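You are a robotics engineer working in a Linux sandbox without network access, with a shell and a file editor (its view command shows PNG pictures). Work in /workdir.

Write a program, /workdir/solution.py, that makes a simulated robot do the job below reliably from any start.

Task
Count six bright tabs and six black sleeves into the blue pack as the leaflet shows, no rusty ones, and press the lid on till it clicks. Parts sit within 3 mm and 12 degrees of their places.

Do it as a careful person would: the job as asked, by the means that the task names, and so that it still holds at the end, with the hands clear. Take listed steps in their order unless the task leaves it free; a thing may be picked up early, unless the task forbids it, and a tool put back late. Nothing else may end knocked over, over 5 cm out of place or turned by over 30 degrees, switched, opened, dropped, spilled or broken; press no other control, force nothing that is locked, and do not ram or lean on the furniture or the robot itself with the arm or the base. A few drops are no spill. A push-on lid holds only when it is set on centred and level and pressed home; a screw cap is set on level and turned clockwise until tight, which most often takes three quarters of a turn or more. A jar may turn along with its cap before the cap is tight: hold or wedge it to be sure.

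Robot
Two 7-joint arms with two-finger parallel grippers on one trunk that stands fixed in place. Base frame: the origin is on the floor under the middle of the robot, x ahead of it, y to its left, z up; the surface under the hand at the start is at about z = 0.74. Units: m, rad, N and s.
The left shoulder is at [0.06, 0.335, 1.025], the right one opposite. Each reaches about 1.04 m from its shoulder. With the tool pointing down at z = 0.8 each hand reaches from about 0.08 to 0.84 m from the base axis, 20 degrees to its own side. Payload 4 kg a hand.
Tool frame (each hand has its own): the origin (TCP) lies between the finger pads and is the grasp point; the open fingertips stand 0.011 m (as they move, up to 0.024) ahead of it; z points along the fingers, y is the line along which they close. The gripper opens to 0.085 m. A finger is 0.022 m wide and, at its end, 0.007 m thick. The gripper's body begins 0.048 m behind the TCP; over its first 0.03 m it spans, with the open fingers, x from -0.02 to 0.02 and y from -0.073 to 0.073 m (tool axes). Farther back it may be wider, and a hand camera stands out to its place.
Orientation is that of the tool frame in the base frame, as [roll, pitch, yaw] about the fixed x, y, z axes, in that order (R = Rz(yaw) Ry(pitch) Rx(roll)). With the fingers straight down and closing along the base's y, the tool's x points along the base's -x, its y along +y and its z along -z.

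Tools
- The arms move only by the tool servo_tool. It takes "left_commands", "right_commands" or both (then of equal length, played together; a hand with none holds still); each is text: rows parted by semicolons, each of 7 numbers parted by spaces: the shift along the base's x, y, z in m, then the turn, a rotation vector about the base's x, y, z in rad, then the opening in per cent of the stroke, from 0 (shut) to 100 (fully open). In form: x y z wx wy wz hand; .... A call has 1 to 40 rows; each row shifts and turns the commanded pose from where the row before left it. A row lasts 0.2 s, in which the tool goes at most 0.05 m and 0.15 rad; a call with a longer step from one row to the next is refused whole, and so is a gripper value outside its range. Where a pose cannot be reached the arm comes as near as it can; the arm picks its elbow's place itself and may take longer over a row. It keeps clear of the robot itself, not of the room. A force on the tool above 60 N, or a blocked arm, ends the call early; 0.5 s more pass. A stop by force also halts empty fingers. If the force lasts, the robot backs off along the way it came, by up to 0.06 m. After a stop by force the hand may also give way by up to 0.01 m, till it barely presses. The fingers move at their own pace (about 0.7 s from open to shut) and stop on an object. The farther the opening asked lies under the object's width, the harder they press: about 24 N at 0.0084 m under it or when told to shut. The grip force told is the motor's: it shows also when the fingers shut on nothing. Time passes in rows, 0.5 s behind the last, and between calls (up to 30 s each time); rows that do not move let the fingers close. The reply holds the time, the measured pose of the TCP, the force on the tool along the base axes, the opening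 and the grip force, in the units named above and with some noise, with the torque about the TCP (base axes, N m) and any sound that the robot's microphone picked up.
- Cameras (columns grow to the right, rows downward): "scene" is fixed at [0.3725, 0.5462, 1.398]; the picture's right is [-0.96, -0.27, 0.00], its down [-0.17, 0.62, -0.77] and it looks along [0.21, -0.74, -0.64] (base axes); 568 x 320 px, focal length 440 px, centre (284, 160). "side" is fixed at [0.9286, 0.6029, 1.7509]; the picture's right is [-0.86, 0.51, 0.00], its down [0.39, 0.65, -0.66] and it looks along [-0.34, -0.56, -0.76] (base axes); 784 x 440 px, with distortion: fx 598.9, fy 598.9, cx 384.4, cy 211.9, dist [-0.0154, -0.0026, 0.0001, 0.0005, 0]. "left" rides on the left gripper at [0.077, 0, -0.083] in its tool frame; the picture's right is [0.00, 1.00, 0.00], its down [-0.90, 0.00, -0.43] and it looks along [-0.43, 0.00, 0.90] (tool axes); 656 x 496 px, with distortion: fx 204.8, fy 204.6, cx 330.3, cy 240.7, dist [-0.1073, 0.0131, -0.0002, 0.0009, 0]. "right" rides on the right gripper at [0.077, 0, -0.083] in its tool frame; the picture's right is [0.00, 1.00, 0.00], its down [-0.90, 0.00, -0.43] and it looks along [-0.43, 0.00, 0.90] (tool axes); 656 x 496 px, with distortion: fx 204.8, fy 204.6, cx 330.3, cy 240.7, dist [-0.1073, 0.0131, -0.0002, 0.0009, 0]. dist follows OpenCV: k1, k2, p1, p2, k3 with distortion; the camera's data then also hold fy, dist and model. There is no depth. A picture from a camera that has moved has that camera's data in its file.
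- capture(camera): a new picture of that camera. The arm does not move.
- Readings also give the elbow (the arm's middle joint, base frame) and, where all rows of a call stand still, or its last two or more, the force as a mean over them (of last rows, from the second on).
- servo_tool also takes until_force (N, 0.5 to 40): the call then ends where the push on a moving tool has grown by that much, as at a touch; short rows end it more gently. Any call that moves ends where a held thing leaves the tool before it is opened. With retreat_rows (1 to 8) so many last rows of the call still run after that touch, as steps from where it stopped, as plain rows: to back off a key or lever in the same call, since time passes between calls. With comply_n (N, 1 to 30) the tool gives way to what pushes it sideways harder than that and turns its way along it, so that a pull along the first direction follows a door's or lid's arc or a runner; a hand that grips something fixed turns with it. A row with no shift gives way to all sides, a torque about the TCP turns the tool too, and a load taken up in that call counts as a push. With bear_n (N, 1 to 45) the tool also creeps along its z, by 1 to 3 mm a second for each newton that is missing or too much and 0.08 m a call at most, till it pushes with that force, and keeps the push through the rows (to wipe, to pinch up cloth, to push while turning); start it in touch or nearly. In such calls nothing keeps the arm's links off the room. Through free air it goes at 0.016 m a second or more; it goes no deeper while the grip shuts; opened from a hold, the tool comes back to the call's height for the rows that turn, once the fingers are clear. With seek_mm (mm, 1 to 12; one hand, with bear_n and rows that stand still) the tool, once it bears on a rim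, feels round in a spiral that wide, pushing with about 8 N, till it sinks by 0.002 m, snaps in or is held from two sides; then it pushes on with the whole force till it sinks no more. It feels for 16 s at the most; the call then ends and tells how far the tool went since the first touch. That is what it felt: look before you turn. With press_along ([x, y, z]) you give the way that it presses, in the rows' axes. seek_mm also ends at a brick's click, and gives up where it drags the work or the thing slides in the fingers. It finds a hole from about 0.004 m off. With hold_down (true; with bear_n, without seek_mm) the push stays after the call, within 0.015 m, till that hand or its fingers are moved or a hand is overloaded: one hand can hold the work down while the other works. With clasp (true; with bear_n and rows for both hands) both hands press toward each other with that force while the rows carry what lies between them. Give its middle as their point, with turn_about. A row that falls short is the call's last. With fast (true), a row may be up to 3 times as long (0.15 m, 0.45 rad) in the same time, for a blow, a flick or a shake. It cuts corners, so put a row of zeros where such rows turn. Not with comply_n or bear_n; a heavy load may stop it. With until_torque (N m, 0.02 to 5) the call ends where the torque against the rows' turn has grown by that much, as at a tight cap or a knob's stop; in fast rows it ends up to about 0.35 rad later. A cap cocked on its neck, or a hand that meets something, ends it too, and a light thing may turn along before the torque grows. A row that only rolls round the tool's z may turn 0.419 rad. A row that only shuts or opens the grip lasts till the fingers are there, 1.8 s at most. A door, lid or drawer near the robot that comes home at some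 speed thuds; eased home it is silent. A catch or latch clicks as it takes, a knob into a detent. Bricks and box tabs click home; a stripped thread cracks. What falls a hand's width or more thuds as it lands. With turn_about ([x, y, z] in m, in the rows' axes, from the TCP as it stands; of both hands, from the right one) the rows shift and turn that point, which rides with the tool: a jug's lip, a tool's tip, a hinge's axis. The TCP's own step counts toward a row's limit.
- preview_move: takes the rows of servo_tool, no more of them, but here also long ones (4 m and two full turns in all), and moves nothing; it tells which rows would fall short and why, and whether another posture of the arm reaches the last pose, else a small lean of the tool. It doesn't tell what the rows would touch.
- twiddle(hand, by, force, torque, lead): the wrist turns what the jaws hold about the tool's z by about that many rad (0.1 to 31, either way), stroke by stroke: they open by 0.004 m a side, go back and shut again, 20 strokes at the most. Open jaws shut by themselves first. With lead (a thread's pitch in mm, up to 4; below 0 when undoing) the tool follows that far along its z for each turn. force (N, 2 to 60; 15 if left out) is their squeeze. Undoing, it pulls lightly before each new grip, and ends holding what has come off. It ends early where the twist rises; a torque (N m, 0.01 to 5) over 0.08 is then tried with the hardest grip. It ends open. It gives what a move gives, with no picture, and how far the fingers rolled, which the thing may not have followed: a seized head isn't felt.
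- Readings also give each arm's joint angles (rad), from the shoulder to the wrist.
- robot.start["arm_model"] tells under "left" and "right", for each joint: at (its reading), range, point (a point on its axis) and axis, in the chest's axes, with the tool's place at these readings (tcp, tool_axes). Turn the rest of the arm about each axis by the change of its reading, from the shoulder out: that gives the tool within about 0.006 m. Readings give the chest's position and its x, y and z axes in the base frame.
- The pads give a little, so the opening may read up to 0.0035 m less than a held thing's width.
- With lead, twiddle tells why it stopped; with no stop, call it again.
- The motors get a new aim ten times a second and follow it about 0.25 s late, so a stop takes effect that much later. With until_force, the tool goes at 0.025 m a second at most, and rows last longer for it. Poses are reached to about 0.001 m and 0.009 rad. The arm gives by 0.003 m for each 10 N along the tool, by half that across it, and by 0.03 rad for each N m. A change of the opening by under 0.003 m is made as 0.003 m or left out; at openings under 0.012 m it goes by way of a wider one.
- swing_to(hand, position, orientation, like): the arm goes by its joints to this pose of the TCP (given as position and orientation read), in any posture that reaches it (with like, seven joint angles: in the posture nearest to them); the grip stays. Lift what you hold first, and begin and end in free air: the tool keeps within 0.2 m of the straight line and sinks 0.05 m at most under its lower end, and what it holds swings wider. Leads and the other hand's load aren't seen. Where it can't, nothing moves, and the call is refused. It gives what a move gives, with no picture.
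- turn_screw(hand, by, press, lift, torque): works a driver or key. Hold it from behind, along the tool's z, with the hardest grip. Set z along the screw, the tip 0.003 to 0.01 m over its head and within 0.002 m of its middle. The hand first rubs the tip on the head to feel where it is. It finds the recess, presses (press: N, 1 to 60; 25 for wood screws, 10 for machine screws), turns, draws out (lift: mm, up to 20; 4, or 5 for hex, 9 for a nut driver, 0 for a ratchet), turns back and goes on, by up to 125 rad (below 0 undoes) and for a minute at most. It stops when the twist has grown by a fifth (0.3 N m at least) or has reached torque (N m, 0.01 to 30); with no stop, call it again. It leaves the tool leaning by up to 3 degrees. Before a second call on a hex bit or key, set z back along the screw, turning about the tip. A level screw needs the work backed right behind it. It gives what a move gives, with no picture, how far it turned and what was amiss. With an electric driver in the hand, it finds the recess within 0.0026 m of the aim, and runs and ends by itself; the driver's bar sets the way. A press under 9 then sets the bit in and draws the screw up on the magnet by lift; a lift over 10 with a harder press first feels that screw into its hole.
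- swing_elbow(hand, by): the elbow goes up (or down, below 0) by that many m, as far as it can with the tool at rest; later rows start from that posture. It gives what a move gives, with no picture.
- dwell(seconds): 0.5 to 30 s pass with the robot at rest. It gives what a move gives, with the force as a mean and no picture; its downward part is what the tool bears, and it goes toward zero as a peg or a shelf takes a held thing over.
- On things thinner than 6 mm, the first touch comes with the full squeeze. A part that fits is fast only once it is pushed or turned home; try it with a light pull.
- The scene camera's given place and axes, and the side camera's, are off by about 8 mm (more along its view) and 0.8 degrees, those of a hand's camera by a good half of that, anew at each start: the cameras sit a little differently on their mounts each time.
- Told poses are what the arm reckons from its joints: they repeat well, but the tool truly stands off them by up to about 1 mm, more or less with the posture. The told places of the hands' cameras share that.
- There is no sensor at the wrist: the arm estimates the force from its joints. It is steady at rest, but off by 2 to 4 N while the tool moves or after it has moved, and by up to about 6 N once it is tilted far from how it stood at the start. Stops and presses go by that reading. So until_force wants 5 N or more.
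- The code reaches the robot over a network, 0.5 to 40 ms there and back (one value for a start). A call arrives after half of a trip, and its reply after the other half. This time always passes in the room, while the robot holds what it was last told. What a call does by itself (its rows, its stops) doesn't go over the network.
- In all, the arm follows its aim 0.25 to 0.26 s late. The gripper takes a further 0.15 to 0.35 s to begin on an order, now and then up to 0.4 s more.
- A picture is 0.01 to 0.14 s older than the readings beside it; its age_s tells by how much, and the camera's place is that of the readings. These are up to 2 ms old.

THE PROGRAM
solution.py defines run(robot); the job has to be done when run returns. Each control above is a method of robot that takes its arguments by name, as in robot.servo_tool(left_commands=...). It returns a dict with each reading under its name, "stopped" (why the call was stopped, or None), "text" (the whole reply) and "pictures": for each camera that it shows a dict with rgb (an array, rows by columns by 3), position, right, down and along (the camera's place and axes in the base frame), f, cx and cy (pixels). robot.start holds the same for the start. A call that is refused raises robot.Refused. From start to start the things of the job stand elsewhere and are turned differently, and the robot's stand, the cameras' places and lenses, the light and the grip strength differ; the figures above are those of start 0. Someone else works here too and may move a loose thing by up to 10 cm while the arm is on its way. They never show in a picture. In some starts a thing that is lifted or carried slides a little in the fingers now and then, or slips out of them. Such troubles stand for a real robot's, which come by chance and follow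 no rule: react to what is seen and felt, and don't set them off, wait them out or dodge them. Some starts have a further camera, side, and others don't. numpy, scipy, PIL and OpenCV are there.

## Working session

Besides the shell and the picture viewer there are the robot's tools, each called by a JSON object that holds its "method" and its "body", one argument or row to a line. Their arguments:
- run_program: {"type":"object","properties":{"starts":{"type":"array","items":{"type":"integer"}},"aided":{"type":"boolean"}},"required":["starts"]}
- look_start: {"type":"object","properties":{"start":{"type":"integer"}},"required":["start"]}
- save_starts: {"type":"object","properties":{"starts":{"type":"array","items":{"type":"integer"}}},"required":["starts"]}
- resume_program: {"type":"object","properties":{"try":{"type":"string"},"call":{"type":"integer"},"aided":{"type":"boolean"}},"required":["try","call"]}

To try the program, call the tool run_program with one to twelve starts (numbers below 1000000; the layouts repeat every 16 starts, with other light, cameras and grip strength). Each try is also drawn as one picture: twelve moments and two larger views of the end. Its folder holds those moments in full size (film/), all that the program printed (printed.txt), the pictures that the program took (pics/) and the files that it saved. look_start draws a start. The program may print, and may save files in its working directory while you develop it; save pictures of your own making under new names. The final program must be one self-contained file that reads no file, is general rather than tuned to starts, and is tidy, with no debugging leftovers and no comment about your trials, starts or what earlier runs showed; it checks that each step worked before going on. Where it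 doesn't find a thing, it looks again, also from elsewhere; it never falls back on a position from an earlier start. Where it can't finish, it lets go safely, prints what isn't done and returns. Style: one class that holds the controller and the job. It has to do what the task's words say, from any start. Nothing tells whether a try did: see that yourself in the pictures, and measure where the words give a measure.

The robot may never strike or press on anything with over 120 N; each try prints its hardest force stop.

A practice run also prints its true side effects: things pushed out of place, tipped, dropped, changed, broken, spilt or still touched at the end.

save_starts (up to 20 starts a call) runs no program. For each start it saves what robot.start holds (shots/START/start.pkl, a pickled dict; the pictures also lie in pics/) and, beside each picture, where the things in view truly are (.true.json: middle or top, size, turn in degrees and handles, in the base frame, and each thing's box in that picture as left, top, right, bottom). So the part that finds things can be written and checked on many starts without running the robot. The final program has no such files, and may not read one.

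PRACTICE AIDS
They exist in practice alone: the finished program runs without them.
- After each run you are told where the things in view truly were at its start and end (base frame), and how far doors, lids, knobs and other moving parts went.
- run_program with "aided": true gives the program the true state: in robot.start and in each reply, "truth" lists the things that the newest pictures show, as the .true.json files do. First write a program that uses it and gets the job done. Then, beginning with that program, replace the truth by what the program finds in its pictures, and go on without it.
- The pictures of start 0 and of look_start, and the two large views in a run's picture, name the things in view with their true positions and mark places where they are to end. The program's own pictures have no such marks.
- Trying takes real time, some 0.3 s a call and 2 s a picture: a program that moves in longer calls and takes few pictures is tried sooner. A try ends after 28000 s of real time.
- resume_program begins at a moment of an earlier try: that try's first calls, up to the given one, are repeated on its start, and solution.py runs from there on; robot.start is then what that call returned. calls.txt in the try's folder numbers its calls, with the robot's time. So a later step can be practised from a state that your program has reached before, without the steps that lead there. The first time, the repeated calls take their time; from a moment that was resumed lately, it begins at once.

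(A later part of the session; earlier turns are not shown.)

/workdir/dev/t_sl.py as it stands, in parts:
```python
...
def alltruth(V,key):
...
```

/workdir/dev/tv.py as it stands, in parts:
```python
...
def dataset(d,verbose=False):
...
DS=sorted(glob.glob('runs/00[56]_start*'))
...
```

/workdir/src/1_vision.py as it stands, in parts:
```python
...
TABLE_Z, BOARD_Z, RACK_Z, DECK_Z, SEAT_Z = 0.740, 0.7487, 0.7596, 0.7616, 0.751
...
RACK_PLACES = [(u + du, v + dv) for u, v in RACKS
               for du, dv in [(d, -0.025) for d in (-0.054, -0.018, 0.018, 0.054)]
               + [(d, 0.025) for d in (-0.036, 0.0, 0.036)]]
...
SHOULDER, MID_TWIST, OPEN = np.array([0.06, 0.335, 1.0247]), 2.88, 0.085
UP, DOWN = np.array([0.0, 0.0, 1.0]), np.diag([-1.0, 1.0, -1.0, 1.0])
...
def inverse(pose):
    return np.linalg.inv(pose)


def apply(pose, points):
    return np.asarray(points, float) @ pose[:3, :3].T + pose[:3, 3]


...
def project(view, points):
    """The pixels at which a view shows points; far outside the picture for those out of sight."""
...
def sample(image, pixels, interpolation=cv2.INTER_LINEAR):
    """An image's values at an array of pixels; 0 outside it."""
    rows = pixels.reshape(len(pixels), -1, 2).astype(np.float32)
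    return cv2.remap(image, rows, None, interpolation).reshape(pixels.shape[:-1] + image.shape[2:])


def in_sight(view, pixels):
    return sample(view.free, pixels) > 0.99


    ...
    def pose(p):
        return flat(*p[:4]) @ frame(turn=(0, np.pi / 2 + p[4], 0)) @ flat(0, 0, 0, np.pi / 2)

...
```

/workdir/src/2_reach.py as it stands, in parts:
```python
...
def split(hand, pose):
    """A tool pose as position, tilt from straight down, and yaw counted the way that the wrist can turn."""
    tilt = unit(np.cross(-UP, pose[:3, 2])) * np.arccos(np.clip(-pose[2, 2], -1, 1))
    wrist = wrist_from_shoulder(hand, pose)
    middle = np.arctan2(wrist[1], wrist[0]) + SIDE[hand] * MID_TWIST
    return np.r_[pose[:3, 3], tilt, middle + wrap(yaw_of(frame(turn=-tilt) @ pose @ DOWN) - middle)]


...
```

View /workdir/dev/a.png

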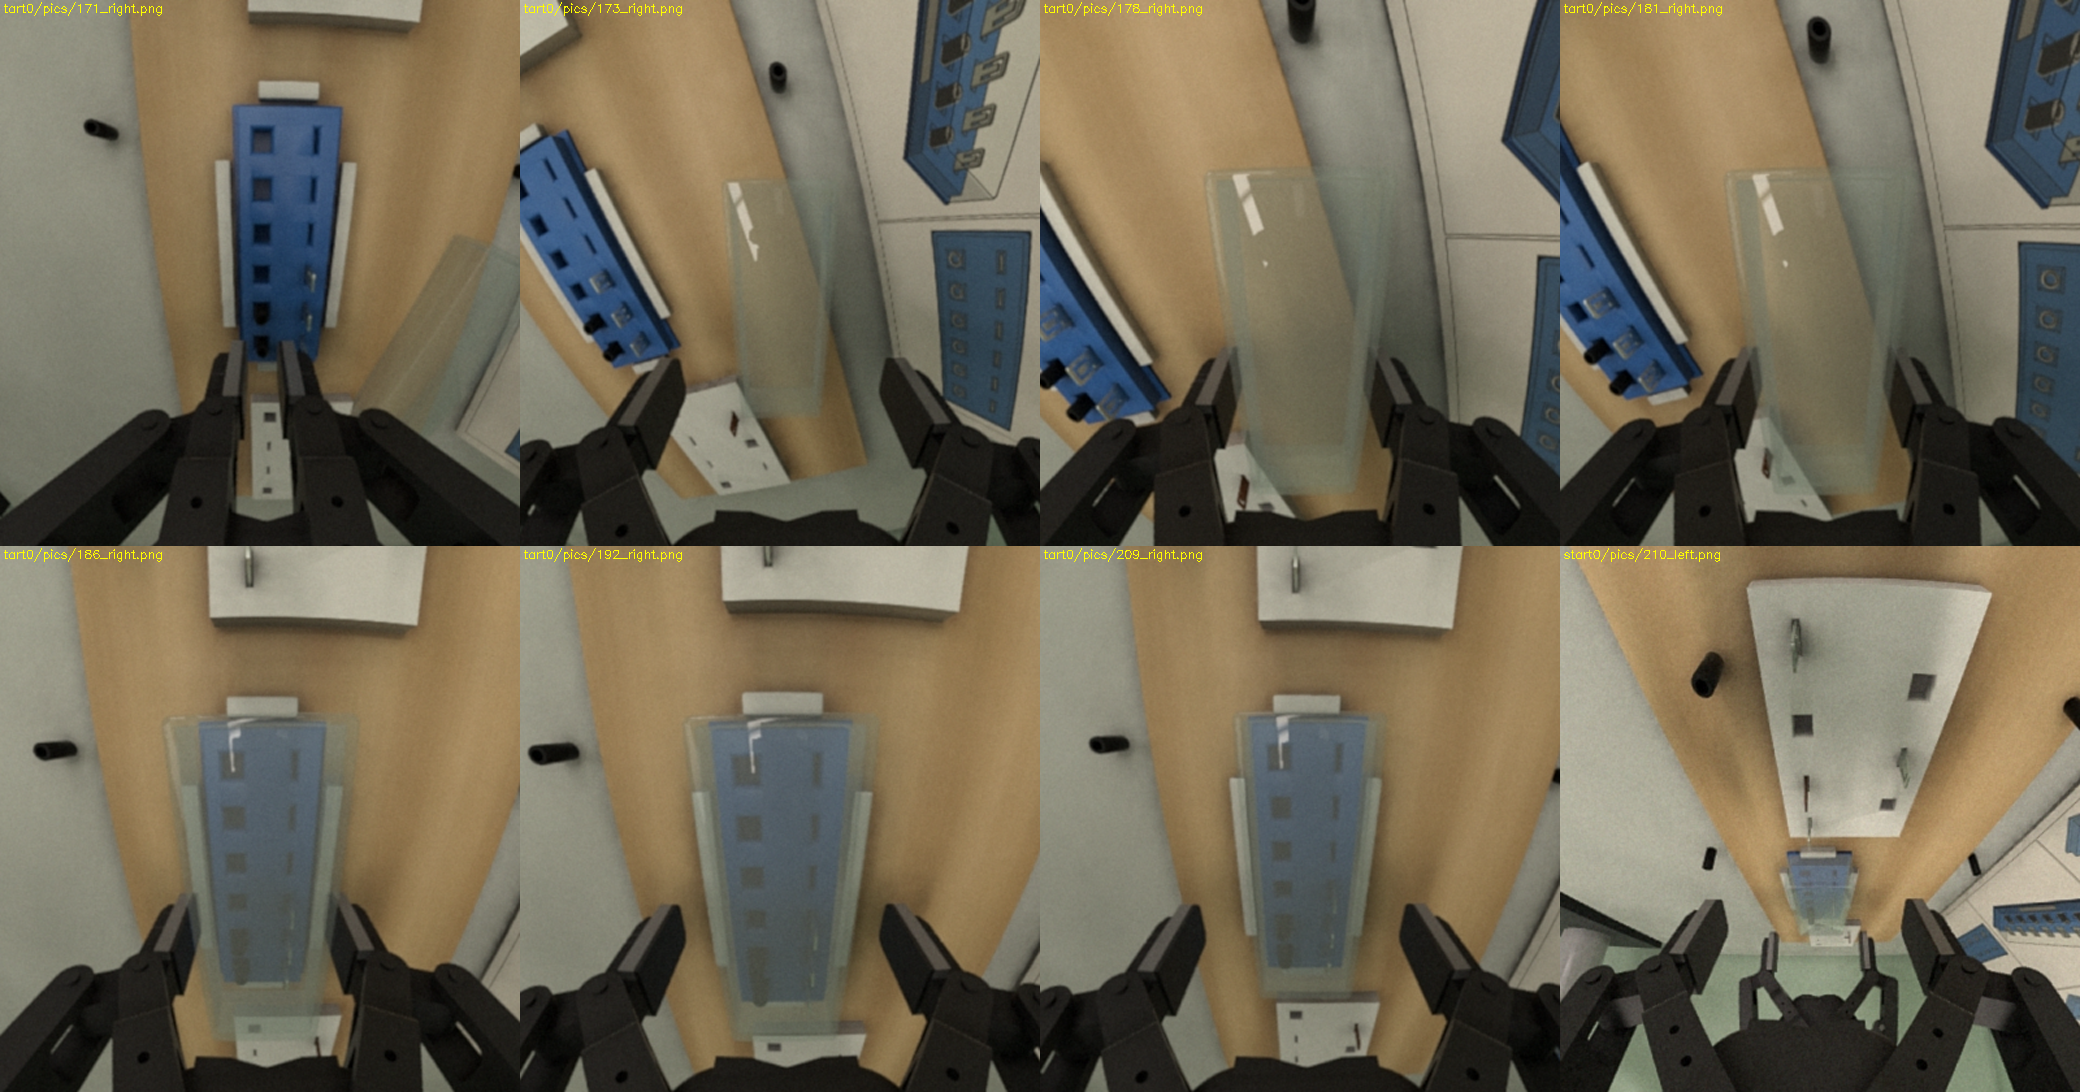

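```bash
cd /workdir
cat > dev/t4.py <<'EOF'
exec(open('dev/t_sl.py').read().split("if __name__=='__main__':\n  for")[0])
np.set_printoptions(precision=2)
R=[];H=[];F=[]
for d in DS:
    V,board=dataset(d); vs=[v for v in V.values() if v.name.startswith('sur') or v.name[-2:] in('_0','_3') and v.name[:3]=='cal']
    r=[];h=[];f=[]
    for u,v in RACK_PLACES:
        mid=apply(board,(u,v,.77))
        face=apply(board,[(u+a,v,z) for a in np.linspace(-.004,.004,5) for z in np.linspace(.762,.776,6)])
        hole=apply(board,[(u+a,v+b,RACK_Z) for a in (-.003,0,.003) for b in (-.003,.003)])
        ring=apply(board,[(u+a,v+b,RACK_Z) for a in (-.011,.011) for b in (-.011,0,.011)])
        best=[w for w in vs if in_sight(w,project(w,np.r_[face,ring])).all()]
        best=sorted(best,key=lambda w:-abs((w.pose[:3,3]-mid)@board[:3,1])/np.linalg.norm(w.pose[:3,3]-mid)**3)[:3]
        r.append(np.mean([np.mean(sample(w.redness,project(w,face)))-np.median(sample(w.redness,project(w,ring))) for w in best]))
        h.append(np.mean([np.max(sample(w.grey,project(w,hole)))/np.median(sample(w.grey,project(w,ring))) for w in best]))
        f.append(np.mean([np.mean(sample(w.grey,project(w,face)))/np.median(sample(w.grey,project(w,ring))) for w in best]))
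    R.append(r);H.append(h);F.append(f)
    l=alltruth(V,'lid')[0]; c=np.array(l['centre']); print(d[-2:],'lid',c,l['yaw'],apply(inverse(board),c)[:2],'reach',[round(np.linalg.norm(c+UP*.33-SHOULDER*(1,s,1)),3) for s in (1,-1)])
for A in (R,H,F): print(np.min(A,0));print(np.max(A,0));print()
EOF
python3 dev/t4.py
```

```text
t0 lid [ 0.71 -0.15  0.77] -112.0 [0.07 0.08] reach [np.float64(0.82), np.float64(0.683)]
11 lid [ 0.7  -0.32  0.76] -153.0 [ 0.33 -0.04] reach [np.float64(0.916), np.float64(0.644)]
t9 lid [ 0.76 -0.11  0.77] -82.0 [-0.03  0.06] reach [np.float64(0.827), np.float64(0.736)]
17 lid [0.71 0.01 0.77] -84.0 [-0.03  0.08] reach [np.float64(0.734), np.float64(0.741)]
18 lid [ 0.67 -0.01  0.77] 71.0 [-0.04  0.07] reach [np.float64(0.705), np.float64(0.699)]
19 lid [ 0.74 -0.09  0.77] 84.0 [0.1  0.11] reach [np.float64(0.801), np.float64(0.727)]
20 lid [ 0.77 -0.23  0.77] -108.0 [0.1  0.09] reach [np.float64(0.907), np.float64(0.718)]
21 lid [ 0.77 -0.    0.77] -87.0 [-0.    0.06] reach [np.float64(0.792), np.float64(0.791)]
23 lid [ 0.76 -0.06  0.77] -106.0 [-0.02  0.09] reach [np.float64(0.803), np.float64(0.752)]
24 lid [ 0.76 -0.06  0.77] -94.0 [-0.    0.06] reach [np.float64(0.806), np.float64(0.758)]
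26 lid [ 0.79 -0.21  0.77] 86.0 [0.1  0.09] reach [np.float64(0.911), np.float64(0.74)]
28 lid [0.78 0.21 0.77] 88.0 [-0.2   0.07] reach [np.float64(0.735), np.float64(0.905)]
29 lid [ 0.77 -0.1   0.77] -105.0 [0.11 0.09] reach [np.float64(0.837), np.float64(0.755)]
30 lid [0.51 0.02 0.77] 88.0 [-0.08 -0.1 ] reach [np.float64(0.553), np.float64(0.579)]
31 lid [ 0.7  -0.21  0.77] -113.0 [0.12 0.09] reach [np.float64(0.847), np.float64(0.661)]
[-0.02  0.    0.14 -0.03  0.   -0.02  0.01 -0.   -0.03 -0.03  0.    0.15  0.01 -0.03]
[-0.01  0.01  0.2   0.    0.01 -0.02  0.01  0.01 -0.01 -0.01  0.02  0.21  0.02 -0.01]

[0.85 0.49 0.83 0.88 0.55 0.86 0.53 0.47 0.81 0.82 0.52 0.71 0.52 0.84]
[0.91 0.55 0.89 1.01 0.61 0.99 0.64 0.77 0.91 1.02 0.74 0.85 0.7  0.94]

[0.61 0.57 0.33 0.63 0.78 0.66 0.75 0.6  0.64 0.66 0.67 0.36 0.69 0.65]
[0.74 0.7  0.4  0.7  0.89 0.69 0.79 0.74 0.74 0.76 0.79 0.42 0.8  0.73]
```

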